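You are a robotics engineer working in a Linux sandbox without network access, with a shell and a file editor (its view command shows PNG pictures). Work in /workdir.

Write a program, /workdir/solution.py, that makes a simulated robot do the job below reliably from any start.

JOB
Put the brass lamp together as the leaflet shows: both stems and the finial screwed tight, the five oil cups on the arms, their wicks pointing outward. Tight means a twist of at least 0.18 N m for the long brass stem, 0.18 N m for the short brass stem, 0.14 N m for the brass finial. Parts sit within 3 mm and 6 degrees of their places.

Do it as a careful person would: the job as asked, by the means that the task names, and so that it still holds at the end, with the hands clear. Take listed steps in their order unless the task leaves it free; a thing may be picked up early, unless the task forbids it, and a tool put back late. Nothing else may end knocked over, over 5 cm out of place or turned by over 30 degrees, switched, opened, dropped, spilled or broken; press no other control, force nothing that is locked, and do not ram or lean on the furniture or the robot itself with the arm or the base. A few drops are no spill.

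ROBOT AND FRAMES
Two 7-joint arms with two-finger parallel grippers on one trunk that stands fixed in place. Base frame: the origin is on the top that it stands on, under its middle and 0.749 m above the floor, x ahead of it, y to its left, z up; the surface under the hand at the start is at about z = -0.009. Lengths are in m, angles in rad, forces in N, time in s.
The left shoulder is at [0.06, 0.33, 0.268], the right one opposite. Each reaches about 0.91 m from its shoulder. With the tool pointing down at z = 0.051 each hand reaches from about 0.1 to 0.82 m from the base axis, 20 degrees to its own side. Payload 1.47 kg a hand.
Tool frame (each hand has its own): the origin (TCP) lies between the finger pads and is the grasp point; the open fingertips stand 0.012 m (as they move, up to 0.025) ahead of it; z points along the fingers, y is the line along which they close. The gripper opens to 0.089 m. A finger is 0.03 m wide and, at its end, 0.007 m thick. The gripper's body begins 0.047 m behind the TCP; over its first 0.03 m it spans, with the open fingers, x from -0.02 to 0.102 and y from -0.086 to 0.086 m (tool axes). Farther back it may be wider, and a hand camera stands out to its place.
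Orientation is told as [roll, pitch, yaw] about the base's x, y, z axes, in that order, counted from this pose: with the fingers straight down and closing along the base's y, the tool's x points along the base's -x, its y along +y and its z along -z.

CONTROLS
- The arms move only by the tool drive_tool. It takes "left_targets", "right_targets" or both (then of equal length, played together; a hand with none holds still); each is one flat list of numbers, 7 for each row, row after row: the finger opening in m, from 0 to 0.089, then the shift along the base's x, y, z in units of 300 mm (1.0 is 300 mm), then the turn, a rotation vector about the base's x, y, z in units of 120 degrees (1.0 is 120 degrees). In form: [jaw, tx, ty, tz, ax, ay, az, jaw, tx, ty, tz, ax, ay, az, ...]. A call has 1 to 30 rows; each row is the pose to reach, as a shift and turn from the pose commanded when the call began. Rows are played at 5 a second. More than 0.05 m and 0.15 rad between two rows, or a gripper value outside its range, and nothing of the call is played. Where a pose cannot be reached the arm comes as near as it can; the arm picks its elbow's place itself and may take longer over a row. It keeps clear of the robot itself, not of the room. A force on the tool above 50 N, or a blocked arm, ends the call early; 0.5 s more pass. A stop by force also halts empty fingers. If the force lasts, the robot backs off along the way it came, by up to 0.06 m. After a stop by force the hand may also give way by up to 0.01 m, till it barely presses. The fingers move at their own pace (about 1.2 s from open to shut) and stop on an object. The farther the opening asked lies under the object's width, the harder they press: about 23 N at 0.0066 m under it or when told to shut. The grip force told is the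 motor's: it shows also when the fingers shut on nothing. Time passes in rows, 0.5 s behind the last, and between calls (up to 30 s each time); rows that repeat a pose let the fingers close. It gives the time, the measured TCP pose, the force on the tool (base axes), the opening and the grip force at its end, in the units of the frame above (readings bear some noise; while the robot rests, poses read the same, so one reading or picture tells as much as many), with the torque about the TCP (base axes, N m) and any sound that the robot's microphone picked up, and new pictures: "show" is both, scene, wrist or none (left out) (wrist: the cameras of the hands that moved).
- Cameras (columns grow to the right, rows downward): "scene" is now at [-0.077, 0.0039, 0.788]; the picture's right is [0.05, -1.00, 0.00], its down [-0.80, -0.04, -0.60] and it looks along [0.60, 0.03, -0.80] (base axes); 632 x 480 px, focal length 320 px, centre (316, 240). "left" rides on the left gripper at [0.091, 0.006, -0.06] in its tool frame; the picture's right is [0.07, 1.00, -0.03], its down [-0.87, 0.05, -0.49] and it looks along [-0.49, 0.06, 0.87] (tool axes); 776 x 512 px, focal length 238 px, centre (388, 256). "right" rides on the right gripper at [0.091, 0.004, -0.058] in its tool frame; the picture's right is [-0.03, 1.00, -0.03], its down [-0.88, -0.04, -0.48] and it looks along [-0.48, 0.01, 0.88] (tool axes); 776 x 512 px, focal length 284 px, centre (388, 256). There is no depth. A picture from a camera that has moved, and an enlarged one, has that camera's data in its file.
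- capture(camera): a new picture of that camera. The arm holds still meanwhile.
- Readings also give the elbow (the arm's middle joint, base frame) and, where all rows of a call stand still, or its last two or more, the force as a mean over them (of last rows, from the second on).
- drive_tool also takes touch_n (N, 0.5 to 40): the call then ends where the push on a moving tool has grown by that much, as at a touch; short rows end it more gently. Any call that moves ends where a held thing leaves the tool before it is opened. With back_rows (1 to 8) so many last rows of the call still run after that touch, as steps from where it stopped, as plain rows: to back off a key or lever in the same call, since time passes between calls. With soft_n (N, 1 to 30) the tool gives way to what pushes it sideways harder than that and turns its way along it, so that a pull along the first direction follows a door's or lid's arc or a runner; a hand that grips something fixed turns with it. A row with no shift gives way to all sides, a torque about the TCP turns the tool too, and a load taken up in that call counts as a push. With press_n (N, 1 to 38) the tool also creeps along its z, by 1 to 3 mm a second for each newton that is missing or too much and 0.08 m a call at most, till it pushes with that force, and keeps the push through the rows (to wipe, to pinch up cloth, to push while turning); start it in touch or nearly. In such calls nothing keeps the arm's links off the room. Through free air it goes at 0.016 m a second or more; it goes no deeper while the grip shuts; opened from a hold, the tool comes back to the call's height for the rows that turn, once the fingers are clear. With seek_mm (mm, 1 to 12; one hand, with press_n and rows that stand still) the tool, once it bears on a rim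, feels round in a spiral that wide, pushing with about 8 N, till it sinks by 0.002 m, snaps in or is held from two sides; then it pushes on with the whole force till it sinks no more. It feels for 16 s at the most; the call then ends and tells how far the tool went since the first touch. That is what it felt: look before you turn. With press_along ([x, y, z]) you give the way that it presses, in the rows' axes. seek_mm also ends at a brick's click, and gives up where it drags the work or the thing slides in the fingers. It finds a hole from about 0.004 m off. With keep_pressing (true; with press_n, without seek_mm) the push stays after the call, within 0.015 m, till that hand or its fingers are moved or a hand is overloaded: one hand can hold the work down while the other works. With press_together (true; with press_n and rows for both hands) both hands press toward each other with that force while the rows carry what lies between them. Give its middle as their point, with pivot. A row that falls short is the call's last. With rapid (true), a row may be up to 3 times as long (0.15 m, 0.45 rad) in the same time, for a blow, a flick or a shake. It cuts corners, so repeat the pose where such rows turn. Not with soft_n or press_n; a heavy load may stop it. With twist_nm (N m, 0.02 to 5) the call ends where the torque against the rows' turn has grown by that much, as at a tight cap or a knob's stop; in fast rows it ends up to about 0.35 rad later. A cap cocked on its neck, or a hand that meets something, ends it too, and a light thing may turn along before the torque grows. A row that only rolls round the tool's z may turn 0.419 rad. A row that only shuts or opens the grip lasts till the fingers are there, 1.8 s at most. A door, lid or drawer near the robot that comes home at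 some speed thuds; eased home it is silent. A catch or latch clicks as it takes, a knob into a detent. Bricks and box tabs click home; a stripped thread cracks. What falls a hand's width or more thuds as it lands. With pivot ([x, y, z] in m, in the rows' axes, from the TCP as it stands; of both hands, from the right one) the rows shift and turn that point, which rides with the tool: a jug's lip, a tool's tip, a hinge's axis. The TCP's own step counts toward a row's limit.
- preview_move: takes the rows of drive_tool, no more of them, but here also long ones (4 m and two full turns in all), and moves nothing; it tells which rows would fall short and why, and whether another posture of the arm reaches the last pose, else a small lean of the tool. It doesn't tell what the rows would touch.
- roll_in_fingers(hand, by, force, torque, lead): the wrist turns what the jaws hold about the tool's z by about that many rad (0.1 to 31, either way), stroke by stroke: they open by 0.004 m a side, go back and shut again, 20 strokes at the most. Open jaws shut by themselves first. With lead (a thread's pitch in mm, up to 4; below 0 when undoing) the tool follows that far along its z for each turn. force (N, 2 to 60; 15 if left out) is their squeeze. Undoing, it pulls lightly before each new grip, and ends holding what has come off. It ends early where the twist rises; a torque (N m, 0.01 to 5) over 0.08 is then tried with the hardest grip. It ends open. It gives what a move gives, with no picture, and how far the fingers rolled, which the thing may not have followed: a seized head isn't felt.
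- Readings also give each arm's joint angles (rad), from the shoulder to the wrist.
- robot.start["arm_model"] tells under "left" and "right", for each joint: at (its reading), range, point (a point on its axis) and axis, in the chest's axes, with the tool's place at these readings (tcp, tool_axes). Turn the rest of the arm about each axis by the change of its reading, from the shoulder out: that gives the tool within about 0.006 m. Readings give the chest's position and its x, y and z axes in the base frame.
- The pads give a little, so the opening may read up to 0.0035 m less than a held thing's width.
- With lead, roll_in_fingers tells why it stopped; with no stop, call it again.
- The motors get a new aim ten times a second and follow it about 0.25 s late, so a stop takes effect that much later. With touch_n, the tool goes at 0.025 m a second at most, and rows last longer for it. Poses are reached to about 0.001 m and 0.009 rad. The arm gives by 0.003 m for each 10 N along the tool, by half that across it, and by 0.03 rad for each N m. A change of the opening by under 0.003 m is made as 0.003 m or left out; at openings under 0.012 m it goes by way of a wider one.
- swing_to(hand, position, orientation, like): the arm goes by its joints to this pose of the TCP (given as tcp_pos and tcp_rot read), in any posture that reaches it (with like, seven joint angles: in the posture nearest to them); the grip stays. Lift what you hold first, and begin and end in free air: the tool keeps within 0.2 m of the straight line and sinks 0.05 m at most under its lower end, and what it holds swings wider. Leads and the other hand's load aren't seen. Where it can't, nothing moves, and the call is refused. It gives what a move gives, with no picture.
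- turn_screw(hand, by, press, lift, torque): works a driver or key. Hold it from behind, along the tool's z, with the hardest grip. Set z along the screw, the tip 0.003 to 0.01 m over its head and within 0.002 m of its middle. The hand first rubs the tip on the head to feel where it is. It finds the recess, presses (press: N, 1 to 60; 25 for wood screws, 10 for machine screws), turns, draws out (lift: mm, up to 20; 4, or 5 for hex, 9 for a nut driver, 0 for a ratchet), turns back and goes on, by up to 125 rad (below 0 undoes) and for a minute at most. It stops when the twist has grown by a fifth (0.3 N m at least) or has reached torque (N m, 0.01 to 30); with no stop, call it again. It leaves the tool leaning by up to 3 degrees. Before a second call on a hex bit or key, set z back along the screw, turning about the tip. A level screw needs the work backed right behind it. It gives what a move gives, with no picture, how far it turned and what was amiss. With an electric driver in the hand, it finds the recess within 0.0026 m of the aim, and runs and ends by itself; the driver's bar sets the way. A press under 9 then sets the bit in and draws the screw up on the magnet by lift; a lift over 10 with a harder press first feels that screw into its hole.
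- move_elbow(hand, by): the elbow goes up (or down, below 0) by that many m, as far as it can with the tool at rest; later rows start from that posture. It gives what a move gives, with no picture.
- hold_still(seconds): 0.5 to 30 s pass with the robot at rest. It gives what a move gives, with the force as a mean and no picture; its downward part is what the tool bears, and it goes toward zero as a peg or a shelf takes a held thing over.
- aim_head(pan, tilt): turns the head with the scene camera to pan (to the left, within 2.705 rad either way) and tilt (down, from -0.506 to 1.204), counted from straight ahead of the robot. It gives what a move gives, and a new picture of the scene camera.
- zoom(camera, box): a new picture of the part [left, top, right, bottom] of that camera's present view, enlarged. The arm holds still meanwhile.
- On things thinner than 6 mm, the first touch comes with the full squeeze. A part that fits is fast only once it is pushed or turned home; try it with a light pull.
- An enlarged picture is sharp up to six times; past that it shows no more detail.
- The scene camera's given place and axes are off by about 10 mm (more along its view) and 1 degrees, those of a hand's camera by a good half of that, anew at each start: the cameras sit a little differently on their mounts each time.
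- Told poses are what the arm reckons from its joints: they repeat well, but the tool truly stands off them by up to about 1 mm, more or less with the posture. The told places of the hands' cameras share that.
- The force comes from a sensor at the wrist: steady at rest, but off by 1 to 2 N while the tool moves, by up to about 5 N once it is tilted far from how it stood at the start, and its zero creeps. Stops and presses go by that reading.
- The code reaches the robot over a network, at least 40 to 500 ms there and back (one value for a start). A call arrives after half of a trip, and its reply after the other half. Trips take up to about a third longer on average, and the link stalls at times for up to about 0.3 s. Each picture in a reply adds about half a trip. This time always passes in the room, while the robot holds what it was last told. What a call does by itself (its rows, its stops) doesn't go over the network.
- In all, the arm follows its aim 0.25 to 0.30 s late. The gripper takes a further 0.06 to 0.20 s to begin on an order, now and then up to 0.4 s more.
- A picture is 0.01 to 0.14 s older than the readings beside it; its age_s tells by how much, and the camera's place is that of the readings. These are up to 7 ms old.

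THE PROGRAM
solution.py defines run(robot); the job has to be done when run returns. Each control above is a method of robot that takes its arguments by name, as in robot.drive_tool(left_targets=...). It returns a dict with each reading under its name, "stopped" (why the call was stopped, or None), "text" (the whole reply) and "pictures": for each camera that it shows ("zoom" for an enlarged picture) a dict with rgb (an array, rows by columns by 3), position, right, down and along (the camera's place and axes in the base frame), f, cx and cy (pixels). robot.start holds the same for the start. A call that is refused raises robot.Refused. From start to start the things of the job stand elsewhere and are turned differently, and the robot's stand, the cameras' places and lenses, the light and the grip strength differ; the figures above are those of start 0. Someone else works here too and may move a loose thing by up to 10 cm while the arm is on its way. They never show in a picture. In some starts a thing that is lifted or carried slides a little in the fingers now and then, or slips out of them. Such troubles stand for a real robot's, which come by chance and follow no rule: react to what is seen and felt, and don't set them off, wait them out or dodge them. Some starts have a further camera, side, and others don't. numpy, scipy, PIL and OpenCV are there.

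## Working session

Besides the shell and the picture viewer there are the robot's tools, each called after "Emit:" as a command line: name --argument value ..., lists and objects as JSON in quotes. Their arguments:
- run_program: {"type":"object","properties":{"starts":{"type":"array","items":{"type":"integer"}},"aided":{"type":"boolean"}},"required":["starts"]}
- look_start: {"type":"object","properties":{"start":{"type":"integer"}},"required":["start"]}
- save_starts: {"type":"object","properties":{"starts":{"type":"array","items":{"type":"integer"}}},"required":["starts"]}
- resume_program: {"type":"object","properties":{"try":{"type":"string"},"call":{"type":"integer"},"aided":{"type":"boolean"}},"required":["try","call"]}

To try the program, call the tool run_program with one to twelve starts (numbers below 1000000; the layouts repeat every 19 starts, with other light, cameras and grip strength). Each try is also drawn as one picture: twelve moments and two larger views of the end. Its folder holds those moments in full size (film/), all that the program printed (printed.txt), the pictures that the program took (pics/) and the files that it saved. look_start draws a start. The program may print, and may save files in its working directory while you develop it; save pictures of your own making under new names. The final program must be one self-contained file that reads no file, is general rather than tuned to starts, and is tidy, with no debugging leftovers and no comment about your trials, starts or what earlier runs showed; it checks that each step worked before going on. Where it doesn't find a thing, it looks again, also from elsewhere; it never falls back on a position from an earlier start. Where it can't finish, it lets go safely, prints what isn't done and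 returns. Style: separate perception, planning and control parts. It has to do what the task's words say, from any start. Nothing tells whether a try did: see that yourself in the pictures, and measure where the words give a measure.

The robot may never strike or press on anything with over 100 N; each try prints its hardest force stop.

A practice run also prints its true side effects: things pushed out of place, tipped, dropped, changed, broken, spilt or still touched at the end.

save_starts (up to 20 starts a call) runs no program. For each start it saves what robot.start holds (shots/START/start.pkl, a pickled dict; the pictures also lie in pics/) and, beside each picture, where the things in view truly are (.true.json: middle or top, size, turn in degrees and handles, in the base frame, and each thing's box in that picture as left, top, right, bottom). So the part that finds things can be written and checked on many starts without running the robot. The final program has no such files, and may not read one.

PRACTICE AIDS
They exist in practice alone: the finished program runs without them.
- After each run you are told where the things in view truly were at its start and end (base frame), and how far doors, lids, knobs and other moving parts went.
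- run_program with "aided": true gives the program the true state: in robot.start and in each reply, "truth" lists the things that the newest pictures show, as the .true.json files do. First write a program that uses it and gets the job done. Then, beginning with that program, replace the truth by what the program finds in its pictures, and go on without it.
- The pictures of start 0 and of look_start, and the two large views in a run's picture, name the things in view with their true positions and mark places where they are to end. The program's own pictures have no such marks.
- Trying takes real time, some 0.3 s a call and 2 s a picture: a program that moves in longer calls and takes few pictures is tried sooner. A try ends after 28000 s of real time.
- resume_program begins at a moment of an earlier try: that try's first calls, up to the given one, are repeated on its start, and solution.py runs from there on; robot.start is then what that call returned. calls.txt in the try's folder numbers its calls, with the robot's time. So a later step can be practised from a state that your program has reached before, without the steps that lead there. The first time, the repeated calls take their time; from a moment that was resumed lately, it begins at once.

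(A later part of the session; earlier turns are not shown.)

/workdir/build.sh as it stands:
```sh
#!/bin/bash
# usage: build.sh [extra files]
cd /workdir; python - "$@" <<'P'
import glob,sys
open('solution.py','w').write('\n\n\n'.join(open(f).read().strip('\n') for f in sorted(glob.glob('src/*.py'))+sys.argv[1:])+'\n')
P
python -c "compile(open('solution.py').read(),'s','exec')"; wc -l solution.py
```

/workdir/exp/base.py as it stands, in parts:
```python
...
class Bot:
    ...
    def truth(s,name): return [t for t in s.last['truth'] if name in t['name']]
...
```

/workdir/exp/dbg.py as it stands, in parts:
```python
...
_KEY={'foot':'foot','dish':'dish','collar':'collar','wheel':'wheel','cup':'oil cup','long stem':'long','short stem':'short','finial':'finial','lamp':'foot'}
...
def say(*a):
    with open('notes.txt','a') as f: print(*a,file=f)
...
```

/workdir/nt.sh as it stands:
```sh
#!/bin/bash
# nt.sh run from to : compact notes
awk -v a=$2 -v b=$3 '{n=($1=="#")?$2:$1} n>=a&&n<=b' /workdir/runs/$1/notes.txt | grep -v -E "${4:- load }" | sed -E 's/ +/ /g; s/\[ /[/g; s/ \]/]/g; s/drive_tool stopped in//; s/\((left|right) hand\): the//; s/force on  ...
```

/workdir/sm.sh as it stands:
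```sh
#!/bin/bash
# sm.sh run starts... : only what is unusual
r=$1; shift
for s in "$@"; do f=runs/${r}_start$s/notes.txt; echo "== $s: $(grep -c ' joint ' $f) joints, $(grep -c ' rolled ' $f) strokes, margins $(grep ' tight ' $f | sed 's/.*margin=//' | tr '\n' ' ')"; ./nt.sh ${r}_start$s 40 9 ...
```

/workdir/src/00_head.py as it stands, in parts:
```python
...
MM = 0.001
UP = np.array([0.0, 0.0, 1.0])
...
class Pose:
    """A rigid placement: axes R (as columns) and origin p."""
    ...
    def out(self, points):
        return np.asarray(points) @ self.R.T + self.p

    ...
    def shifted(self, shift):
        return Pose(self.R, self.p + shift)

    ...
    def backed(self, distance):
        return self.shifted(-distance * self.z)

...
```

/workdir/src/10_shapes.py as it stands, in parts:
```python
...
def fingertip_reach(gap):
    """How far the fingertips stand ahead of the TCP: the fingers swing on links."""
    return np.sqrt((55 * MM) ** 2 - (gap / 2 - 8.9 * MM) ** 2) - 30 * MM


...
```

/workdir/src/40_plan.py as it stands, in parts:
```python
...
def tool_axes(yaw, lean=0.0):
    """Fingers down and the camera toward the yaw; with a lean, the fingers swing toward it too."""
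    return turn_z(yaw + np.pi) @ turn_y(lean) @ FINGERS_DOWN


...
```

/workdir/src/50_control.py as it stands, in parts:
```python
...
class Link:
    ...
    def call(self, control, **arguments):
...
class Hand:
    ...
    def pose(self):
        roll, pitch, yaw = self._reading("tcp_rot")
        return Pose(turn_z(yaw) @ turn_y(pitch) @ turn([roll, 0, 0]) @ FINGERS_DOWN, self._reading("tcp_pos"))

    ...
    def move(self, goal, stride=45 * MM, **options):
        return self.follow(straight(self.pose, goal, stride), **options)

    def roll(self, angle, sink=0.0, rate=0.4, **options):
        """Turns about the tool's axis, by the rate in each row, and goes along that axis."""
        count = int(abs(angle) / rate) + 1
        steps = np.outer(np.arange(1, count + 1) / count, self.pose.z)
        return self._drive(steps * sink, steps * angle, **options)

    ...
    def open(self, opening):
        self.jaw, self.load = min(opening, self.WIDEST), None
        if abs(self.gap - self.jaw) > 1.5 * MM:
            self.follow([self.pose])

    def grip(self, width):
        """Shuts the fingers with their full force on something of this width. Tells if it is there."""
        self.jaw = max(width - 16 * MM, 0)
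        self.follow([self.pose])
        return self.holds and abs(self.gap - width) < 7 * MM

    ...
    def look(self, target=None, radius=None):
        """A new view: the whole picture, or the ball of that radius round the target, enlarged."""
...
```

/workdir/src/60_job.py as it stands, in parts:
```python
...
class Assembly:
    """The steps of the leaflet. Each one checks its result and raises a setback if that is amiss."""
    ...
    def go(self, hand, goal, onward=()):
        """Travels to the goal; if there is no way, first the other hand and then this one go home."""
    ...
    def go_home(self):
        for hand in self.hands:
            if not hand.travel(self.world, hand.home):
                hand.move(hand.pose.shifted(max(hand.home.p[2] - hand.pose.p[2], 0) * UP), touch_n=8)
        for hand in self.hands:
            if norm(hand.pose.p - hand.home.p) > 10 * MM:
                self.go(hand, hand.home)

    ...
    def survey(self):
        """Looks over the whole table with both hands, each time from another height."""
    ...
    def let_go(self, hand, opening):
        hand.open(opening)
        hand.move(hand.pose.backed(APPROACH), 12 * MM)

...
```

Emit:
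run_program --starts '[4,5,6,9,10,13,15,17,18]' --aided true

```text
start 4: the program ran to its end; ended at 1077 s after 514 calls; force stops 0; side effects: none; picture: runs/024_start4/film.png
truly, at the start (base frame, m): brass lamp foot middle [0.514, 0.0, 0.037], turned 172.0 degrees; brass drip dish middle [0.424, -0.413, 0.014], turned -24.0 degrees; brass collar middle [0.578, -0.398, 0.01], turned -45.0 degrees; brass arm wheel middle [0.548, 0.341, 0.014], turned -100.0 degrees; brass oil cup middle [0.643, 0.148, 0.023], turned -106.0 degrees; brass oil cup middle [0.586, 0.179, 0.023], turned -85.0 degrees; brass oil cup middle [0.534, 0.138, 0.023], turned -75.0 degrees; brass oil cup middle [0.475, 0.169, 0.023], turned -85.0 degrees; brass oil cup middle [0.334, 0.146, 0.007], turned -145.0 degrees; long brass stem middle [0.611, -0.139, 0.015], turned -61.0 degrees; short brass stem middle [0.547, -0.26, 0.017], turned 85.0 degrees; brass finial middle [0.466, -0.168, 0.012], turned -176.0 degrees; brass lamp leaflet middle [0.196, -0.002, 0.132], turned 91.0 degrees; red cup tray middle [0.525, 0.235, 0.009], turned 95.0 degrees; teal t-shirt middle [0.253, 0.502, 0.031], its own corners (two of the hem, then the upper outer ends) [[0.248, 0.581, 0.001], [0.257, 0.509, 0.001], [0.155, 0.452, 0.0], [0.329, 0.557, 0.0]], the middle of its top edge [0.231, 0.418, 0.004], 20% lying open; red stem tray middle [0.495, -0.359, 0.007], turned 100.0 degrees
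truly, at the end (base frame, m): brass lamp foot middle [0.513, 0.003, 0.037], turned 161.0 degrees; brass drip dish middle [0.513, 0.004, 0.052], turned -34.0 degrees; brass collar middle [0.513, 0.004, 0.132], turned 171.0 degrees; brass arm wheel middle [0.515, -0.002, 0.195], turned -162.0 degrees; brass oil cup middle [0.534, -0.061, 0.207], turned -72.0 degrees; brass oil cup middle [0.458, 0.043, 0.207], turned 144.0 degrees; brass oil cup middle [0.534, 0.068, 0.207], turned 71.0 degrees; brass oil cup middle [0.458, -0.036, 0.207], turned -144.0 degrees; brass oil cup middle [0.58, 0.004, 0.207], turned 1.0 degrees; long brass stem middle [0.513, 0.003, 0.107], turned -43.0 degrees; short brass stem middle [0.513, 0.003, 0.178], turned -55.0 degrees; brass finial middle [0.513, 0.003, 0.233], turned 88.0 degrees; red stem tray middle [0.495, -0.359, 0.007], turned 100.0 degrees; red cup tray middle [0.524, 0.235, 0.009], turned 95.0 degrees; teal t-shirt middle [0.253, 0.502, 0.031], its own corners (two of the hem, then the upper outer ends) [[0.248, 0.581, 0.001], [0.257, 0.509, 0.001], [0.155, 0.452, 0.0], [0.329, 0.557, 0.0]], the middle of its top edge [0.231, 0.418, 0.004], 20% lying open
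Setback: the right hand did not get there: stopped in row 9 (right hand): the held thing left the tool; the commanded pose is now the measured one.
The lamp is put together.

start 5: the program ran to its end; ended at 1201 s after 535 calls; force stops 0; side effects: none; picture: runs/024_start5/film.png
truly, at the start (base frame, m): brass lamp foot middle [0.629, 0.104, 0.035], turned -34.0 degrees; brass drip dish middle [0.518, -0.287, 0.011], turned -170.0 degrees; brass collar middle [0.665, -0.258, 0.008], turned 51.0 degrees; brass arm wheel middle [0.545, 0.377, 0.01], turned 151.0 degrees; brass oil cup middle [0.682, 0.265, 0.02], turned -82.0 degrees; brass oil cup middle [0.621, 0.295, 0.02], turned -82.0 degrees; brass oil cup middle [0.57, 0.251, 0.02], turned -82.0 degrees; brass oil cup middle [0.509, 0.28, 0.02], turned -82.0 degrees; brass oil cup middle [0.397, 0.292, 0.005], turned 175.0 degrees; long brass stem middle [0.475, -0.063, 0.013], turned 2.0 degrees; short brass stem middle [0.676, -0.155, 0.015], turned -124.0 degrees; brass finial middle [0.581, -0.116, 0.013], turned 175.0 degrees; red cup tray middle [0.557, 0.35, 0.007], turned 98.0 degrees; brass lamp leaflet middle [0.244, 0.079, 0.129], turned 101.0 degrees; teal t-shirt middle [0.256, 0.593, 0.029], its own corners (two of the hem, then the upper outer ends) [[0.242, 0.672, -0.002], [0.259, 0.601, -0.002], [0.163, 0.534, -0.002], [0.326, 0.656, -0.002]], the middle of its top edge [0.242, 0.508, 0.002], 20% lying open; red stem tray middle [0.586, -0.223, 0.004], turned 100.0 degrees
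truly, at the end (base frame, m): brass lamp foot middle [0.628, 0.108, 0.035], turned -42.0 degrees; brass drip dish middle [0.629, 0.108, 0.05], turned -26.0 degrees; brass collar middle [0.629, 0.107, 0.132], turned -28.0 degrees; brass arm wheel middle [0.623, 0.104, 0.196], turned 127.0 degrees; brass oil cup middle [0.573, 0.066, 0.208], turned -143.0 degrees; brass oil cup middle [0.65, 0.042, 0.208], turned -71.0 degrees; brass oil cup middle [0.571, 0.148, 0.208], turned 145.0 degrees; brass oil cup middle [0.648, 0.174, 0.208], turned 73.0 degrees; brass oil cup middle [0.697, 0.109, 0.208], turned 0.0 degrees; long brass stem middle [0.628, 0.108, 0.106], turned -6.0 degrees; short brass stem middle [0.628, 0.108, 0.178], turned -29.0 degrees; brass finial middle [0.628, 0.108, 0.235], turned 150.0 degrees; red cup tray middle [0.556, 0.349, 0.007], turned 98.0 degrees; red stem tray middle [0.586, -0.223, 0.004], turned 100.0 degrees; brass lamp leaflet middle [0.244, 0.079, 0.129], turned 101.0 degrees; teal t-shirt middle [0.256, 0.593, 0.029], its own corners (two of the hem, then the upper outer ends) [[0.242, 0.672, -0.002], [0.259, 0.601, -0.002], [0.163, 0.534, -0.002], [0.326, 0.656, -0.002]], the middle of its top edge [0.242, 0.508, 0.002], 20% lying open
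Setback: there was no way to take the cup.
The lamp is put together.

start 6: the program ran to its end; ended at 847 s after 499 calls; force stops 0; side effects: none; picture: runs/024_start6/film.png
truly, at the start (base frame, m): brass lamp foot middle [0.501, 0.027, 0.035], turned -64.0 degrees; brass drip dish middle [0.486, -0.285, 0.011], turned 120.0 degrees; brass collar middle [0.633, -0.291, 0.008], turned 176.0 degrees; brass arm wheel middle [0.554, 0.424, 0.011], turned 39.0 degrees; brass oil cup middle [0.686, 0.231, 0.021], turned -92.0 degrees; brass oil cup middle [0.625, 0.26, 0.021], turned -82.0 degrees; brass oil cup middle [0.573, 0.216, 0.021], turned -82.0 degrees; brass oil cup middle [0.512, 0.261, 0.021], turned -61.0 degrees; brass oil cup middle [0.409, 0.272, 0.012], turned 28.0 degrees; long brass stem middle [0.431, -0.096, 0.013], turned 33.0 degrees; short brass stem middle [0.576, -0.216, 0.015], turned -95.0 degrees; brass finial middle [0.632, -0.202, 0.014], turned 120.0 degrees; brass lamp leaflet middle [0.25, 0.01, 0.129], turned 91.0 degrees; red cup tray middle [0.56, 0.314, 0.007], turned 98.0 degrees; red stem tray middle [0.548, -0.249, 0.005], turned 103.0 degrees; teal t-shirt middle [0.314, 0.591, 0.029], its own corners (two of the hem, then the upper outer ends) [[0.31, 0.67, -0.002], [0.318, 0.598, -0.002], [0.215, 0.542, -0.002], [0.391, 0.645, -0.002]], the middle of its top edge [0.291, 0.507, 0.002], 20% lying open
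truly, at the end (base frame, m): brass lamp foot middle [0.5, 0.026, 0.035], turned -64.0 degrees; brass drip dish middle [0.501, 0.026, 0.05], turned -60.0 degrees; brass collar middle [0.5, 0.026, 0.132], turned 174.0 degrees; brass arm wheel middle [0.502, 0.032, 0.196], turned -18.0 degrees; brass oil cup middle [0.568, 0.026, 0.208], turned 0.0 degrees; brass oil cup middle [0.52, -0.039, 0.208], turned -72.0 degrees; brass oil cup middle [0.444, -0.014, 0.208], turned -144.0 degrees; brass oil cup middle [0.444, 0.066, 0.208], turned 143.0 degrees; brass oil cup middle [0.521, 0.091, 0.208], turned 71.0 degrees; long brass stem middle [0.5, 0.026, 0.106], turned 56.0 degrees; short brass stem middle [0.5, 0.026, 0.178], turned 42.0 degrees; brass finial middle [0.5, 0.026, 0.235], turned -146.0 degrees; red cup tray middle [0.56, 0.314, 0.007], turned 98.0 degrees; red stem tray middle [0.548, -0.249, 0.005], turned 103.0 degrees; teal t-shirt middle [0.314, 0.591, 0.029], its own corners (two of the hem, then the upper outer ends) [[0.31, 0.67, -0.002], [0.318, 0.598, -0.002], [0.215, 0.542, -0.002], [0.391, 0.645, -0.002]], the middle of its top edge [0.291, 0.507, 0.002], 20% lying open
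The lamp is put together.

start 9: the program ran to its end; ended at 921 s after 551 calls; force stops 0; side effects: none; picture: runs/024_start9/film.png
truly, at the start (base frame, m): brass lamp foot middle [0.623, -0.008, 0.029], turned 91.0 degrees; brass drip dish middle [0.501, -0.355, 0.008], turned 21.0 degrees; brass collar middle [0.653, -0.332, 0.005], turned -120.0 degrees; brass arm wheel middle [0.631, 0.298, 0.007], turned -131.0 degrees; brass oil cup middle [0.693, 0.152, 0.016], turned -104.0 degrees; brass oil cup middle [0.65, 0.197, 0.016], turned -104.0 degrees; brass oil cup middle [0.592, 0.176, 0.016], turned -104.0 degrees; brass oil cup middle [0.549, 0.222, 0.016], turned -104.0 degrees; brass oil cup middle [0.465, 0.253, 0.004], turned 8.0 degrees; long brass stem middle [0.615, -0.127, 0.009], turned 68.0 degrees; short brass stem middle [0.588, -0.206, 0.011], turned 13.0 degrees; brass finial middle [0.465, -0.103, 0.006], turned -51.0 degrees; brass lamp leaflet middle [0.245, 0.055, 0.127], turned 96.0 degrees; red stem tray middle [0.565, -0.303, 0.001], turned 90.0 degrees; red cup tray middle [0.613, 0.265, 0.004], turned 76.0 degrees; teal t-shirt middle [0.326, 0.554, 0.026], its own corners (two of the hem, then the upper outer ends) [[0.322, 0.633, -0.004], [0.33, 0.561, -0.004], [0.226, 0.506, -0.005], [0.403, 0.607, -0.005]], the middle of its top edge [0.301, 0.47, -0.001], 20% lying open
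truly, at the end (base frame, m): brass lamp foot middle [0.618, 0.01, 0.029], turned 64.0 degrees; brass drip dish middle [0.618, 0.011, 0.044], turned -52.0 degrees; brass collar middle [0.618, 0.01, 0.118], turned -47.0 degrees; brass arm wheel middle [0.619, 0.004, 0.177], turned -163.0 degrees; brass oil cup middle [0.567, 0.048, 0.189], turned 143.0 degrees; brass oil cup middle [0.638, 0.07, 0.189], turned 72.0 degrees; brass oil cup middle [0.566, -0.027, 0.189], turned -145.0 degrees; brass oil cup middle [0.681, 0.009, 0.189], turned -1.0 degrees; brass oil cup middle [0.637, -0.05, 0.189], turned -73.0 degrees; long brass stem middle [0.618, 0.01, 0.095], turned -170.0 degrees; short brass stem middle [0.618, 0.01, 0.161], turned -13.0 degrees; brass finial middle [0.618, 0.01, 0.213], turned 116.0 degrees; red stem tray middle [0.565, -0.303, 0.001], turned 90.0 degrees; red cup tray middle [0.613, 0.266, 0.004], turned 76.0 degrees; teal t-shirt middle [0.326, 0.554, 0.026], its own corners (two of the hem, then the upper outer ends) [[0.322, 0.633, -0.004], [0.33, 0.561, -0.004], [0.226, 0.506, -0.005], [0.403, 0.607, -0.005]], the middle of its top edge [0.301, 0.47, -0.001], 20% lying open; brass lamp leaflet middle [0.245, 0.055, 0.127], turned 96.0 degrees
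Setback: there was no way to take the cup.
Setback: the cup has shifted.
The lamp is put together.

start 10: the program ran to its end; ended at 901 s after 560 calls; force stops 0; side effects: none; picture: runs/024_start10/film.png
truly, at the start (base frame, m): brass lamp foot middle [0.572, 0.023, 0.037], turned -28.0 degrees; brass drip dish middle [0.374, -0.331, 0.013], turned 59.0 degrees; brass collar middle [0.51, -0.376, 0.01], turned -21.0 degrees; brass arm wheel middle [0.533, 0.334, 0.012], turned -8.0 degrees; brass oil cup middle [0.66, 0.218, 0.023], turned -71.0 degrees; brass oil cup middle [0.594, 0.234, 0.023], turned -71.0 degrees; brass oil cup middle [0.553, 0.18, 0.023], turned -71.0 degrees; brass oil cup middle [0.487, 0.197, 0.023], turned -71.0 degrees; brass oil cup middle [0.362, 0.254, 0.01], turned 6.0 degrees; long brass stem middle [0.479, -0.103, 0.015], turned -120.0 degrees; short brass stem middle [0.545, -0.238, 0.042], turned -138.0 degrees; brass finial middle [0.485, -0.3, 0.016], turned -123.0 degrees; brass lamp leaflet middle [0.199, 0.05, 0.131], turned 84.0 degrees; red cup tray middle [0.52, 0.275, 0.009], turned 109.0 degrees; red stem tray middle [0.459, -0.297, 0.007], turned 76.0 degrees
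truly, at the end (base frame, m): brass lamp foot middle [0.573, 0.023, 0.037], turned -30.0 degrees; brass drip dish middle [0.574, 0.024, 0.052], turned 57.0 degrees; brass collar middle [0.574, 0.023, 0.134], turned -17.0 degrees; brass arm wheel middle [0.576, 0.029, 0.198], turned -16.0 degrees; brass oil cup middle [0.598, -0.042, 0.21], turned -69.0 degrees; brass oil cup middle [0.52, -0.019, 0.21], turned -142.0 degrees; brass oil cup middle [0.517, 0.061, 0.21], turned 146.0 degrees; brass oil cup middle [0.643, 0.026, 0.21], turned 2.0 degrees; brass oil cup middle [0.593, 0.09, 0.21], turned 74.0 degrees; long brass stem middle [0.573, 0.023, 0.108], turned -134.0 degrees; short brass stem middle [0.573, 0.023, 0.18], turned -136.0 degrees; brass finial middle [0.573, 0.023, 0.237], turned 90.0 degrees; red stem tray middle [0.459, -0.297, 0.007], turned 76.0 degrees; red cup tray middle [0.519, 0.274, 0.009], turned 109.0 degrees; teal t-shirt middle [0.312, 0.583, 0.031], its own corners (two of the hem, then the upper outer ends) [[0.316, 0.662, 0.0], [0.317, 0.59, 0.0], [0.21, 0.544, 0.0], [0.394, 0.63, 0.0]], the middle of its top edge [0.282, 0.502, 0.004], 20% lying open
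The lamp is put together.

start 13: the program ran to its end; ended at 913 s after 503 calls; force stops 0; side effects: none; picture: runs/024_start13/film.png
truly, at the start (base frame, m): brass lamp foot middle [0.596, 0.091, 0.033], turned 73.0 degrees; brass drip dish middle [0.491, -0.263, 0.009], turned -61.0 degrees; brass collar middle [0.658, -0.276, 0.006], turned -59.0 degrees; brass arm wheel middle [0.571, 0.367, 0.008], turned 30.0 degrees; brass oil cup middle [0.704, 0.264, 0.019], turned -75.0 degrees; brass oil cup middle [0.639, 0.285, 0.019], turned -75.0 degrees; brass oil cup middle [0.594, 0.234, 0.019], turned -75.0 degrees; brass oil cup middle [0.529, 0.255, 0.019], turned -75.0 degrees; brass oil cup middle [0.455, 0.35, 0.008], turned -63.0 degrees; long brass stem middle [0.458, -0.037, 0.011], turned -11.0 degrees; short brass stem middle [0.651, -0.205, 0.013], turned 165.0 degrees; brass finial middle [0.591, -0.029, 0.008], turned 17.0 degrees; brass lamp leaflet middle [0.253, -0.014, 0.128], turned 94.0 degrees; red cup tray middle [0.568, 0.33, 0.005], turned 105.0 degrees; teal t-shirt middle [0.323, 0.634, 0.027], its own corners (two of the hem, then the upper outer ends) [[0.319, 0.713, -0.004], [0.327, 0.641, -0.004], [0.225, 0.585, -0.004], [0.4, 0.688, -0.004]], the middle of its top edge [0.301, 0.55, 0.0], 20% lying open; red stem tray middle [0.569, -0.224, 0.003], turned 86.0 degrees
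truly, at the end (base frame, m): brass lamp foot middle [0.596, 0.091, 0.033], turned 70.0 degrees; brass drip dish middle [0.596, 0.091, 0.049], turned -63.0 degrees; brass collar middle [0.597, 0.091, 0.13], turned 118.0 degrees; brass arm wheel middle [0.601, 0.089, 0.194], turned -108.0 degrees; brass oil cup middle [0.661, 0.069, 0.207], turned -18.0 degrees; brass oil cup middle [0.53, 0.07, 0.207], turned -163.0 degrees; brass oil cup middle [0.556, 0.147, 0.207], turned 126.0 degrees; brass oil cup middle [0.637, 0.146, 0.207], turned 54.0 degrees; brass oil cup middle [0.595, 0.023, 0.207], turned -91.0 degrees; long brass stem middle [0.596, 0.091, 0.104], turned 127.0 degrees; short brass stem middle [0.596, 0.091, 0.177], turned 134.0 degrees; brass finial middle [0.596, 0.091, 0.233], turned 86.0 degrees; red cup tray middle [0.568, 0.33, 0.005], turned 105.0 degrees; red stem tray middle [0.569, -0.224, 0.003], turned 86.0 degrees; teal t-shirt middle [0.323, 0.634, 0.027], its own corners (two of the hem, then the upper outer ends) [[0.319, 0.713, -0.004], [0.327, 0.641, -0.004], [0.225, 0.585, -0.004], [0.4, 0.688, -0.004]], the middle of its top edge [0.301, 0.55, 0.0], 20% lying open
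The lamp is put together.

start 15: the program ran to its end; ended at 1006 s after 521 calls; force stops 0; side effects: none; picture: runs/024_start15/film.png
truly, at the start (base frame, m): brass lamp foot middle [0.529, -0.014, 0.033], turned 81.0 degrees; brass drip dish middle [0.44, -0.356, 0.01], turned 11.0 degrees; brass collar middle [0.594, -0.353, 0.007], turned -76.0 degrees; brass arm wheel middle [0.502, 0.377, 0.01], turned 116.0 degrees; brass oil cup middle [0.656, 0.185, 0.019], turned -82.0 degrees; brass oil cup middle [0.601, 0.22, 0.019], turned -89.0 degrees; brass oil cup middle [0.547, 0.183, 0.019], turned -89.0 degrees; brass oil cup middle [0.492, 0.218, 0.019], turned -89.0 degrees; brass oil cup middle [0.447, 0.148, 0.004], turned 19.0 degrees; long brass stem middle [0.429, -0.127, 0.012], turned -64.0 degrees; short brass stem middle [0.555, -0.269, 0.013], turned -132.0 degrees; brass finial middle [0.601, -0.153, 0.008], turned -20.0 degrees; red cup tray middle [0.546, 0.279, 0.006], turned 91.0 degrees; brass lamp leaflet middle [0.205, -0.007, 0.129], turned 91.0 degrees; red stem tray middle [0.509, -0.334, 0.004], turned 91.0 degrees; teal t-shirt middle [0.301, 0.53, 0.028], its own corners (two of the hem, then the upper outer ends) [[0.301, 0.609, -0.002], [0.305, 0.537, -0.002], [0.2, 0.486, -0.003], [0.381, 0.58, -0.003]], the middle of its top edge [0.274, 0.447, 0.001], 20% lying open
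truly, at the end (base frame, m): brass lamp foot middle [0.53, -0.013, 0.033], turned 80.0 degrees; brass drip dish middle [0.53, -0.013, 0.048], turned -49.0 degrees; brass collar middle [0.53, -0.013, 0.126], turned -77.0 degrees; brass arm wheel middle [0.526, -0.01, 0.188], turned 51.0 degrees; brass oil cup middle [0.597, -0.017, 0.2], turned -3.0 degrees; brass oil cup middle [0.554, 0.049, 0.2], turned 69.0 degrees; brass oil cup middle [0.548, -0.077, 0.2], turned -74.0 degrees; brass oil cup middle [0.475, -0.05, 0.2], turned -147.0 degrees; brass oil cup middle [0.479, 0.029, 0.2], turned 141.0 degrees; long brass stem middle [0.53, -0.013, 0.101], turned -5.0 degrees; short brass stem middle [0.53, -0.013, 0.171], turned -106.0 degrees; brass finial middle [0.53, -0.013, 0.225], turned 142.0 degrees; red stem tray middle [0.509, -0.334, 0.004], turned 91.0 degrees; red cup tray middle [0.546, 0.279, 0.006], turned 91.0 degrees; teal t-shirt middle [0.301, 0.53, 0.028], its own corners (two of the hem, then the upper outer ends) [[0.301, 0.609, -0.002], [0.305, 0.537, -0.002], [0.2, 0.486, -0.003], [0.381, 0.58, -0.003]], the middle of its top edge [0.274, 0.447, 0.001], 20% lying open
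Setback: the cup is no longer where it was.
The lamp is put together.

start 17: the program ran to its end; ended at 890 s after 531 calls; force stops 0; side effects: none; picture: runs/024_start17/film.png
truly, at the start (base frame, m): brass lamp foot middle [0.581, -0.01, 0.038], turned -97.0 degrees; brass drip dish middle [0.49, -0.314, 0.014], turned 63.0 degrees; brass collar middle [0.618, -0.297, 0.011], turned -144.0 degrees; brass arm wheel middle [0.411, 0.306, 0.013], turned -150.0 degrees; brass oil cup middle [0.625, 0.214, 0.023], turned -77.0 degrees; brass oil cup middle [0.562, 0.237, 0.023], turned -77.0 degrees; brass oil cup middle [0.515, 0.188, 0.023], turned -77.0 degrees; brass oil cup middle [0.453, 0.212, 0.023], turned -58.0 degrees; brass oil cup middle [0.334, 0.194, 0.007], turned 58.0 degrees; long brass stem middle [0.427, 0.023, 0.015], turned 54.0 degrees; short brass stem middle [0.41, -0.099, 0.013], turned -43.0 degrees; brass finial middle [0.582, -0.25, 0.016], turned -8.0 degrees; brass lamp leaflet middle [0.186, 0.001, 0.132], turned 93.0 degrees; red cup tray middle [0.492, 0.285, 0.01], turned 103.0 degrees; red stem tray middle [0.532, -0.277, 0.007], turned 92.0 degrees
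truly, at the end (base frame, m): brass lamp foot middle [0.581, -0.009, 0.038], turned -113.0 degrees; brass drip dish middle [0.581, -0.01, 0.053], turned -133.0 degrees; brass collar middle [0.582, -0.01, 0.134], turned 23.0 degrees; brass arm wheel middle [0.583, -0.015, 0.198], turned -164.0 degrees; brass oil cup middle [0.6, -0.076, 0.211], turned -74.0 degrees; brass oil cup middle [0.528, 0.033, 0.211], turned 142.0 degrees; brass oil cup middle [0.606, 0.055, 0.211], turned 70.0 degrees; brass oil cup middle [0.524, -0.047, 0.211], turned -146.0 degrees; brass oil cup middle [0.65, -0.012, 0.211], turned -2.0 degrees; long brass stem middle [0.581, -0.009, 0.109], turned 122.0 degrees; short brass stem middle [0.581, -0.009, 0.181], turned 139.0 degrees; brass finial middle [0.581, -0.009, 0.237], turned 90.0 degrees; red cup tray middle [0.492, 0.285, 0.01], turned 103.0 degrees; red stem tray middle [0.532, -0.277, 0.007], turned 92.0 degrees; teal t-shirt middle [0.225, 0.543, 0.031], its own corners (two of the hem, then the upper outer ends) [[0.215, 0.621, 0.001], [0.229, 0.55, 0.001], [0.13, 0.487, 0.0], [0.298, 0.602, 0.0]], the middle of its top edge [0.208, 0.458, 0.004], 20% lying open
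The lamp is put together.

start 18: the program ran to its end; ended at 785 s after 468 calls; force stops 0; side effects: none; picture: runs/024_start18/film.png
truly, at the start (base frame, m): brass lamp foot middle [0.536, 0.018, 0.035], turned 89.0 degrees; brass drip dish middle [0.464, -0.358, 0.011], turned -76.0 degrees; brass collar middle [0.616, -0.344, 0.008], turned 126.0 degrees; brass arm wheel middle [0.652, 0.363, 0.011], turned -68.0 degrees; brass oil cup middle [0.725, 0.174, 0.02], turned -86.0 degrees; brass oil cup middle [0.665, 0.207, 0.02], turned -86.0 degrees; brass oil cup middle [0.612, 0.165, 0.02], turned -95.0 degrees; brass oil cup middle [0.552, 0.198, 0.02], turned -86.0 degrees; brass oil cup middle [0.476, 0.257, 0.009], turned -59.0 degrees; long brass stem middle [0.555, -0.122, 0.013], turned -82.0 degrees; short brass stem middle [0.417, -0.093, 0.01], turned -162.0 degrees; brass finial middle [0.514, -0.262, 0.013], turned -115.0 degrees; brass lamp leaflet middle [0.229, -0.025, 0.129], turned 96.0 degrees; red cup tray middle [0.604, 0.265, 0.007], turned 94.0 degrees; teal t-shirt middle [0.344, 0.561, 0.028], its own corners (two of the hem, then the upper outer ends) [[0.347, 0.64, -0.002], [0.349, 0.567, -0.002], [0.242, 0.521, -0.003], [0.426, 0.608, -0.003]], the middle of its top edge [0.314, 0.479, 0.001], 20% lying open; red stem tray middle [0.534, -0.333, 0.004], turned 95.0 degrees
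truly, at the end (base frame, m): brass lamp foot middle [0.536, 0.017, 0.035], turned 91.0 degrees; brass drip dish middle [0.536, 0.018, 0.05], turned -80.0 degrees; brass collar middle [0.537, 0.018, 0.132], turned 125.0 degrees; brass arm wheel middle [0.543, 0.017, 0.196], turned -93.0 degrees; brass oil cup middle [0.554, -0.049, 0.208], turned -74.0 degrees; brass oil cup middle [0.483, 0.06, 0.208], turned 141.0 degrees; brass oil cup middle [0.479, -0.021, 0.208], turned -146.0 degrees; brass oil cup middle [0.561, 0.082, 0.208], turned 69.0 degrees; brass oil cup middle [0.606, 0.014, 0.208], turned -2.0 degrees; long brass stem middle [0.536, 0.017, 0.106], turned -63.0 degrees; short brass stem middle [0.536, 0.017, 0.178], turned 23.0 degrees; brass finial middle [0.536, 0.017, 0.234], turned 124.0 degrees; red stem tray middle [0.534, -0.333, 0.004], turned 95.0 degrees; red cup tray middle [0.602, 0.265, 0.007], turned 94.0 degrees; teal t-shirt middle [0.344, 0.561, 0.028], its own corners (two of the hem, then the upper outer ends) [[0.347, 0.64, -0.002], [0.349, 0.567, -0.002], [0.242, 0.521, -0.003], [0.426, 0.608, -0.003]], the middle of its top edge [0.314, 0.479, 0.001], 20% lying open
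The lamp is put together.
```

```bash
cd /workdir; ./sm.sh 024 4 5 6 9 10 13 15 17 18
```

```text
== 4: 43 joints, 12 strokes, margins 1.8 1.8 1.4 
 # 127 drive_tool heard: thud | stopped in row 9  held thing left the tool
 127 272 SETBACK why=the right hand did not get there: stopped in row 9  h
 159 333 survey lacking={}
== 5: 46 joints, 16 strokes, margins 1.8 1.8 1.4 
 452 945 nudge l p[647.6 46.9 280.9] F[-0.6 -0.5 -0.3] g42.4/0 way=[-27.72 11.48 0.]
 459 970 SETBACK why=there was no way to take the cup
 489 1033 survey lacking={}
== 6: 44 joints, 16 strokes, margins 1.8 1.8 1.4 
== 9: 48 joints, 16 strokes, margins 1.8 1.8 1.4 
 460 751 nudge l p[664.7 11.1 259.6] F[0.1 0.2 -0.3] g40.0/0 way=[-27.72 11.48 0.]
 466 768 SETBACK why=there was no way to take the cup
 498 815 survey lacking={}
 505 839 SETBACK why=the cup has shifted
== 10: 54 joints, 17 strokes, margins 1.8 1.8 1.4 
 244 390 survey lacking={}
== 13: 43 joints, 16 strokes, margins 1.8 1.8 1.4 
== 15: 39 joints, 17 strokes, margins 1.8 1.8 1.4 
 313 595 shift l p[619.4 152.7 312.] F[-0.5 -0.3 -3.] g88.4/0 kind=cup(40, 1.5)
 328 632 SETBACK why=the cup is no longer where it was
 472 901 survey lacking={}
== 17: 42 joints, 17 strokes, margins 1.8 1.8 1.4 
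 485 797 survey lacking={}
== 18: 43 joints, 14 strokes, margins 1.8 1.8 1.4 
```

```bash
cd /workdir && ./nt.sh 024_start4 112 130 xxx; echo; ./nt.sh 024_start15 310 335 xxx; echo; ./nt.sh 024_start10 30 36 xxx; ./nt.sh 024_start17 30 36 xxx; echo; ./nt.sh 024_start9 40 260 ' (load|joint|look|down|grip|plan) '; grep -n -i "pos\|yaw" dev.py | head -0
```

```text
 116 249 confirm <long stem s0.68 t0.4 T[513 2 107] t0 y-38 e[-0.4 -0.2 -0.7]> off=[-0.58 -0.48 0.7] turn=[0.38 0.21 -0.]
 116 249 plan r p[515.1 1.7 131.9] F[0.1 -0.3 0.2] g60.9/0 kind=collar(0, 5.3) place=[0. 0. 7.]
 119 258 look r p[578.3 -396. 73.7] F[0.2 0.1 0.6] g54.7/0 <collar s0.86 t0.4 T[578 -398 10] t0 y-45 e[-0.3 -0.9 -0.4]> moved=[-0.13 -0.27 0.01]
 120 262 down r p[577. -398.8 27.] F[0.1 -0.4 0.1] g54.7/0 short=-1.1
 121 264 grip r p[577. -398.7 27.2] F[-0.3 -0.4 0.6] g41.5/28 width=41.12
 123 266 load r p[577.3 -398.6 65.5] F[0.2 -0.4 -1.2] g41.5/28 <collar s0.90 t0.1 T[577 -398 48] t0 y-45 e[-0. -0.8 0.3]> moved=[0.4 0.9 -0.4]
 # 127 drive_tool heard: thud | stopped in row 9  held thing left the tool
 127 272 SETBACK why=the right hand did not get there: stopped in row 9  h

 313 595 confirm <finial s0.64 t0.3 T[530 -13 225] t0 y142 e[0.8 1.6 0.8]> off=[-0.03 1.03 1.86] turn=[0.31 -0.1 2.41]
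 313 595 shift l p[619.4 152.7 312.] F[-0.5 -0.3 -3.] g88.4/0 kind=cup(40, 1.5)
 318 612 look l p[460.8 133.9 80.1] F[-0.1 1. 0.1] g44.9/0 <cup s0.76 t53.3 T[447 148 4] t53 y19> moved=[0.13 -0.46 0.01]
 319 616 down l p[455.1 138.8 34.8] F[0. 1. 0.8] g44.9/0 short=-0.24
 320 618 grip l p[455.2 139. 34.7] F[0.4 1. 0.9] g31.3/28 width=30.95
 322 620 load l p[454.5 139.2 73.] F[-0.3 0.7 0.1] g31.3/28 <cup s0.67 t53.0 T[447 148 42] t53 y19> moved=[-0.15 -0.25 -0.59]
 328 632 look l p[408.3 348.6 97.] F[-0.4 0.4 0.] g43.5/0 <cup s0.08 t44.3 T[432 326 14] t54 y-166> moved=[1.68 -0.32 0.]
 328 632 SETBACK why=the cup is no longer where it was
 328 632 plan l p[408.3 348.6 97.] F[-0.4 0.4 0.] g43.5/0 kind=cup(0, 9) place=[0. 0. 25.4]

 36 60 survey lacking={'wheel': 1}
 36 60 plan r p[459.6 -359.7 320.] F[-0.1 0. 0.] g88.9/0 kind=dish(0, 5) place=[0. 0. 11.]
 35 57 survey lacking={'cup': 1}
 35 57 plan r p[460.4 -359.4 319.9] F[-0.2 0.1 -0.1] g88.8/0 kind=dish(0, 5) place=[0. 0. 11.]

 60 118 drawn r p[616.7 8.7 64.5] F[1.7 -2.7 -0.5] g26.4/28 shift=[-7.65 18.48 0.]
 64 120 confirm <dish s0.66 t0.1 T[617 8 44] t0 y-25 e[0.1 -0.2 -0.8]> off=[-0.32 0.33 0.7] turn=[-0. 0.07 -44.98]
 # 91  row 11  touch
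 97 167 confirm <long stem s0.68 t0.4 T[617 7 98] t0 y148 e[0.2 -0.1 -0.8]> off=[0.3 -0.66 3.78] turn=[0.08 0.4 -44.9]
 100 171 confirm <long stem s0.71 t0.4 T[617 7 98] t0 y148 e[-0.3 -0.1 -0.9]> off=[0.11 -0.69 3.66] turn=[0.22 0.34 -44.9]
 104 183 rolled r p[616.6 7.1 95.3] F[0.9 -1.2 -0.5] g28.8/28 twist=[0.04 -0.22 -0.02] angle=5.55
 108 192 rolled r p[615.4 8. 94.8] F[-1.8 1.1 -0.4] g28.8/28 twist=[0.11 -0.28 -0.04] angle=5.55
 112 202 rolled r p[615.7 7.1 93.8] F[-2.7 -0.8 0.] g28.8/28 twist=[0.13 -0.38 0.02] angle=5.55
 # 116  row 4  twist
 116 210 rolled r p[616.2 7.3 93.7] F[1.3 -0.5 0.] g28.4/28 twist=[-0.04 -0.05 -0.17] angle=5.55
 # 119  row 5  touch
 # 121  row 4  twist
 121 216 tight r p[617.2 8.8 89.4] F[-1.4 -0.4 0.] g28.4/28 twist=[-0.01 0.06 -0.18] margin=1.8
 127 222 confirm <long stem s0.69 t0.1 T[618 8 95] t0 y-151 e[0.2 0.2 -1.2]> off=[0.12 -0.63 0.3] turn=[0.05 0.03 0.]
 161 258 confirm <collar s0.74 t0.1 T[619 8 118] t0 y-28 e[-0.7 0.5 -0.8]> off=[0.18 -0.54 -0.06] turn=[-0.01 -0.16 90.08]
 # 183  row 10  touch
 189 302 confirm <short stem s0.67 t0.3 T[618 8 164] t0 y-64 e[0.3 1.4 0.6]> off=[-0.38 0.26 4.69] turn=[-0.13 -0.3 105.11]
 195 312 confirm <short stem s0.71 t0.2 T[618 8 164] t0 y-64 e[-0.1 1.7 0.3]> off=[-0.41 0.61 4.42] turn=[-0.21 0.01 105.11]
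 199 323 rolled r p[616.9 8. 156.9] F[-0.9 -3.4 -0.4] g26.4/28 twist=[0.06 0.09 0.04] angle=5.55
 203 332 rolled r p[617.4 8.6 155.2] F[2.9 -1.9 -0.8] g26.4/27 twist=[0.06 0. 0.01] angle=5.55
 207 342 rolled r p[617.2 9.1 154.4] F[2.2 -1.1 -0.6] g26.0/28 twist=[-0.01 0. 0.02] angle=5.55
 # 211  row 5  twist
 211 350 rolled r p[617. 9.6 154.2] F[-0.4 0.2 -0.8] g25.6/28 twist=[0.01 0. -0.09] angle=5.55
 # 214  row 6  touch
 # 216  row 6  twist
 216 358 tight r p[618.1 9.9 150.4] F[-0.5 0. -0.4] g25.6/28 twist=[-0.14 -0.01 -0.07] margin=1.8
 222 362 confirm <short stem s0.66 t0.1 T[618 10 161] t0 y-12 e[0.1 1.1 -0.1]> off=[-0.39 0.57 1.03] turn=[-0.1 -0.07 0.]
 257 404 confirm <wheel s0.65 t0.3 T[619 5 177] t0 y-162> off=[-0.4 -0.59 0.31] turn=[0.2 -0.2 -0.21]
```

```bash
cd /workdir; ls exp
```

```text
arms.py
base.py
dbg.py
e1.py
e2.py
e3.py
e4.py
e5.py
e6.py
e7.py
s1.py
s2.py
```

```bash
cd /workdir && cat > exp/turnfoot.py <<'P'
def run(robot):
    job = Assembly(robot); job.survey(); w=job.world; h=job.hands[1]
    p=w.lamp.pose.p+37*MM*w.scale*UP
    tool=Pose(tool_axes(0),p).backed(fingertip_reach(.035)-4*MM)
    h.jaw=.06; job.go(h,tool.backed(.06)); h.move(tool,5*MM,touch_n=5); print(h.grip(.035))
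    h.roll(1.2,rate=.1); h.move(h.pose.shifted((-0.075,0,0)),4*MM,touch_n=20); job.let_go(h,.06); job.go_home()
P
./build.sh exp/dbg.py exp/turnfoot.py
```

```text
2296 solution.py
```

Emit:
run_program --starts '[18]' --aided true

```text
start 18: the program ran to its end; ended at 111 s after 45 calls; force stops 0; side effects: none; picture: runs/025_start18/film.png
truly, at the start (base frame, m): brass lamp foot middle [0.536, 0.018, 0.035], turned 89.0 degrees; brass drip dish middle [0.464, -0.358, 0.011], turned -76.0 degrees; brass collar middle [0.616, -0.344, 0.008], turned 126.0 degrees; brass arm wheel middle [0.652, 0.363, 0.011], turned -68.0 degrees; brass oil cup middle [0.725, 0.174, 0.02], turned -86.0 degrees; brass oil cup middle [0.665, 0.207, 0.02], turned -86.0 degrees; brass oil cup middle [0.612, 0.165, 0.02], turned -95.0 degrees; brass oil cup middle [0.552, 0.198, 0.02], turned -86.0 degrees; brass oil cup middle [0.476, 0.257, 0.009], turned -59.0 degrees; long brass stem middle [0.555, -0.122, 0.013], turned -82.0 degrees; short brass stem middle [0.417, -0.093, 0.01], turned -162.0 degrees; brass finial middle [0.514, -0.262, 0.013], turned -115.0 degrees; brass lamp leaflet middle [0.229, -0.025, 0.129], turned 96.0 degrees; red cup tray middle [0.604, 0.265, 0.007], turned 94.0 degrees; teal t-shirt middle [0.344, 0.561, 0.028], its own corners (two of the hem, then the upper outer ends) [[0.347, 0.64, -0.002], [0.349, 0.567, -0.002], [0.242, 0.521, -0.003], [0.426, 0.608, -0.003]], the middle of its top edge [0.314, 0.479, 0.001], 20% lying open; red stem tray middle [0.534, -0.333, 0.004], turned 95.0 degrees
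truly, at the end (base frame, m): brass lamp foot middle [0.465, 0.018, 0.035], turned 49.0 degrees; brass drip dish middle [0.464, -0.358, 0.011], turned -76.0 degrees; brass collar middle [0.616, -0.344, 0.008], turned 126.0 degrees; brass arm wheel middle [0.652, 0.363, 0.011], turned -68.0 degrees; brass oil cup middle [0.725, 0.174, 0.02], turned -86.0 degrees; brass oil cup middle [0.665, 0.207, 0.02], turned -86.0 degrees; brass oil cup middle [0.612, 0.165, 0.02], turned -95.0 degrees; brass oil cup middle [0.552, 0.198, 0.02], turned -86.0 degrees; brass oil cup middle [0.476, 0.257, 0.009], turned -59.0 degrees; long brass stem middle [0.555, -0.122, 0.013], turned -82.0 degrees; short brass stem middle [0.417, -0.093, 0.01], turned -162.0 degrees; brass finial middle [0.514, -0.262, 0.013], turned -115.0 degrees; red stem tray middle [0.534, -0.333, 0.004], turned 95.0 degrees; red cup tray middle [0.604, 0.265, 0.007], turned 94.0 degrees; teal t-shirt middle [0.344, 0.561, 0.028], its own corners (two of the hem, then the upper outer ends) [[0.347, 0.64, -0.002], [0.349, 0.567, -0.002], [0.242, 0.521, -0.003], [0.426, 0.608, -0.003]], the middle of its top edge [0.314, 0.479, 0.001], 20% lying open
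True
```

```bash
cd /workdir && for f in runs/02[0-4]_start*/notes.txt; do echo -n "$(basename $(dirname $f)): "; grep -B4 -h " tight " $f | grep -E " (tight|rolled) " | sed -E 's/.* (tight|rolled) .*g[0-9.]+\/([0-9]+) twist=\[ *[^ ]+ +[^ ]+ +([^ ]+) *\].*/\1 \3 (\2N)/' | tr '\n' ' ' | sed 's/rolled/| r/g; s/tight/T/g'; echo; done; python -c "
from dev import *
print(truth(0)[9])"
```

```text
020_start0: | r -0.02 (23N) T -0.16 (23N) | r -0.04 (23N) T -0.1 (23N) | r 0.03 (23N) | r -0.14 (23N) T -0.15 (23N) 
020_start2: | r -0.16 (27N) T -0.05 (28N) | r -0.04 (28N) T -0.14 (28N) | r 0.01 (28N) | r -0.11 (28N) T -0.13 (28N) 
020_start22: | r -0.08 (27N) T 0.02 (28N) | r -0.19 (27N) T -0.12 (28N) | r -0.02 (28N) | r -0.03 (28N) T -0.12 (28N) 
020_start7: | r -0.25 (28N) T -0.19 (28N) | r -0.08 (28N) T -0.22 (28N) | r -0.02 (28N) | r -0.14 (28N) T -0.11 (28N) 
022_start16: | r 0. (28N) T -0.3 (28N) | r -0.01 (28N) T -0.11 (28N) | r 0.03 (28N) | r -0.04 (28N) T -0.13 (28N) 
022_start26: | r -0.04 (23N) T -0.12 (23N) | r -0.13 (23N) T -0.16 (23N) | r -0.01 (23N) | r -0.08 (22N) T -0.13 (22N) 
022_start3: | r -0.21 (27N) T -0.14 (28N) | r -0.12 (28N) T -0.14 (28N) | r 0.02 (28N) | r -0.09 (28N) T -0.13 (28N) 
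022_start5: | r -0.04 (28N) T -0.26 (28N) 
023_start1: | r -0.2 (28N) T -0.21 (28N) | r -0.12 (28N) T -0.29 (28N) | r -0.01 (28N) | r -0.05 (28N) T -0.16 (28N) 
023_start11: | r 0.05 (28N) T -0.3 (28N) | r 0.01 (28N) T -0.12 (28N) | r -0.05 (28N) | r -0.13 (28N) T -0.11 (28N) 
023_start12: | r 0.07 (28N) T -0.3 (28N) | r 0. (28N) T -0.2 (28N) | r 0.05 (27N) | r 0.04 (28N) T -0.12 (28N) 
023_start14: | r -0.18 (24N) T -0.35 (25N) | r -0.1 (24N) T -0.21 (24N) | r 0.02 (24N) | r -0.05 (24N) T -0.15 (24N) 
023_start8: | r -0.07 (28N) T -0.25 (27N) | r -0.13 (28N) T -0.23 (28N) | r 0.02 (28N) | r -0.03 (28N) T -0.14 (28N) 
023_start9: | r -0.1 (28N) T -0.15 (28N) | r -0.07 (28N) T -0.11 (28N) | r -0.05 (28N) | r -0.06 (28N) T -0.09 (28N) 
024_start10: | r -0.09 (28N) T -0.15 (27N) | r -0.03 (28N) T -0.15 (28N) | r 0.02 (28N) | r -0.24 (28N) T -0.15 (28N) 
024_start13: | r -0.07 (25N) T -0.17 (26N) | r -0.02 (25N) T -0.11 (25N) | r -0.02 (25N) | r -0.15 (25N) T -0.16 (24N) 
024_start15: | r -0.29 (28N) T -0.25 (28N) | r -0.02 (28N) T -0.16 (28N) | r 0.03 (28N) | r -0.02 (28N) T -0.08 (28N) 
024_start17: | r -0.03 (28N) T -0.35 (28N) | r -0.06 (28N) T -0.17 (28N) | r 0.01 (27N) | r -0.22 (28N) T -0.22 (28N) 
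024_start18: | r -0.17 (28N) T -0.2 (28N) | r -0.13 (28N) T -0.23 (28N) | r 0.03 (28N) | r -0.08 (28N) T -0.15 (28N) 
024_start4: | r 0.01 (28N) T -0.11 (28N) | r -0.01 (28N) T -0.21 (28N) | r 0.03 (27N) | r -0.11 (28N) T -0.16 (28N) 
024_start5: | r -0.16 (28N) T -0.33 (28N) | r -0.04 (28N) T -0.24 (28N) | r 0.03 (28N) | r -0.13 (28N) T -0.13 (28N) 
024_start6: | r -0.08 (28N) T -0.31 (28N) | r -0.06 (28N) T -0.22 (28N) | r 0.03 (28N) | r -0.06 (28N) T -0.15 (28N) 
024_start9: | r -0.17 (28N) T -0.18 (28N) | r -0.09 (28N) T -0.07 (28N) | r -0.02 (28N) | r -0.01 (28N) T -0.16 (28N) 
{'name': 'long brass stem', 'centre': [0.472, -0.063, 0.006], 'size': [0.029, 0.029, 0.083], 'yaw': -19.0, 'tilt': 89, 'foot_top_z': [-0.014, 0.025], 'box': [0, 160, 32, 189]}
```

```bash
cd /workdir && cat > exp/undo.py <<'P'
_t=Assembly.tighten
def _yaws(hand,names):
    hand.other.look()
    return [[t['yaw'] for t in _TRUTH if n in t['name']][0] for n in names]
def _tt(s,hand,seat,width):
    names=['foot',_KEY[seat.name]]
    say('UNDO before',seat.name,_yaws(hand,names))
    ok=_t(s,hand,seat,width)
    say('UNDO after',ok,_yaws(hand,names))
    hand.link.call('hold_still',seconds=1); free=hand.torque; f0=hand.force
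    hand.grip(width); out=[]
    for i in range(22):
        hand.roll(-0.0175,rate=.02); out.append((hand.torque-free)[2])
        if i%4==3: say('UNDO',i,_yaws(hand,names),hand.force)
    say('UNDO torques',np.round(out,3).tolist())
    hand.open(width+10*MM)
    ok=_t(s,hand,seat,width)
    say('UNDO again',ok,_yaws(hand,names))
    if seat.name=='finial': s.done=True
    return ok
Assembly.tighten=_tt
P
./build.sh exp/dbg.py exp/undo.py
```

```text
2311 solution.py
```

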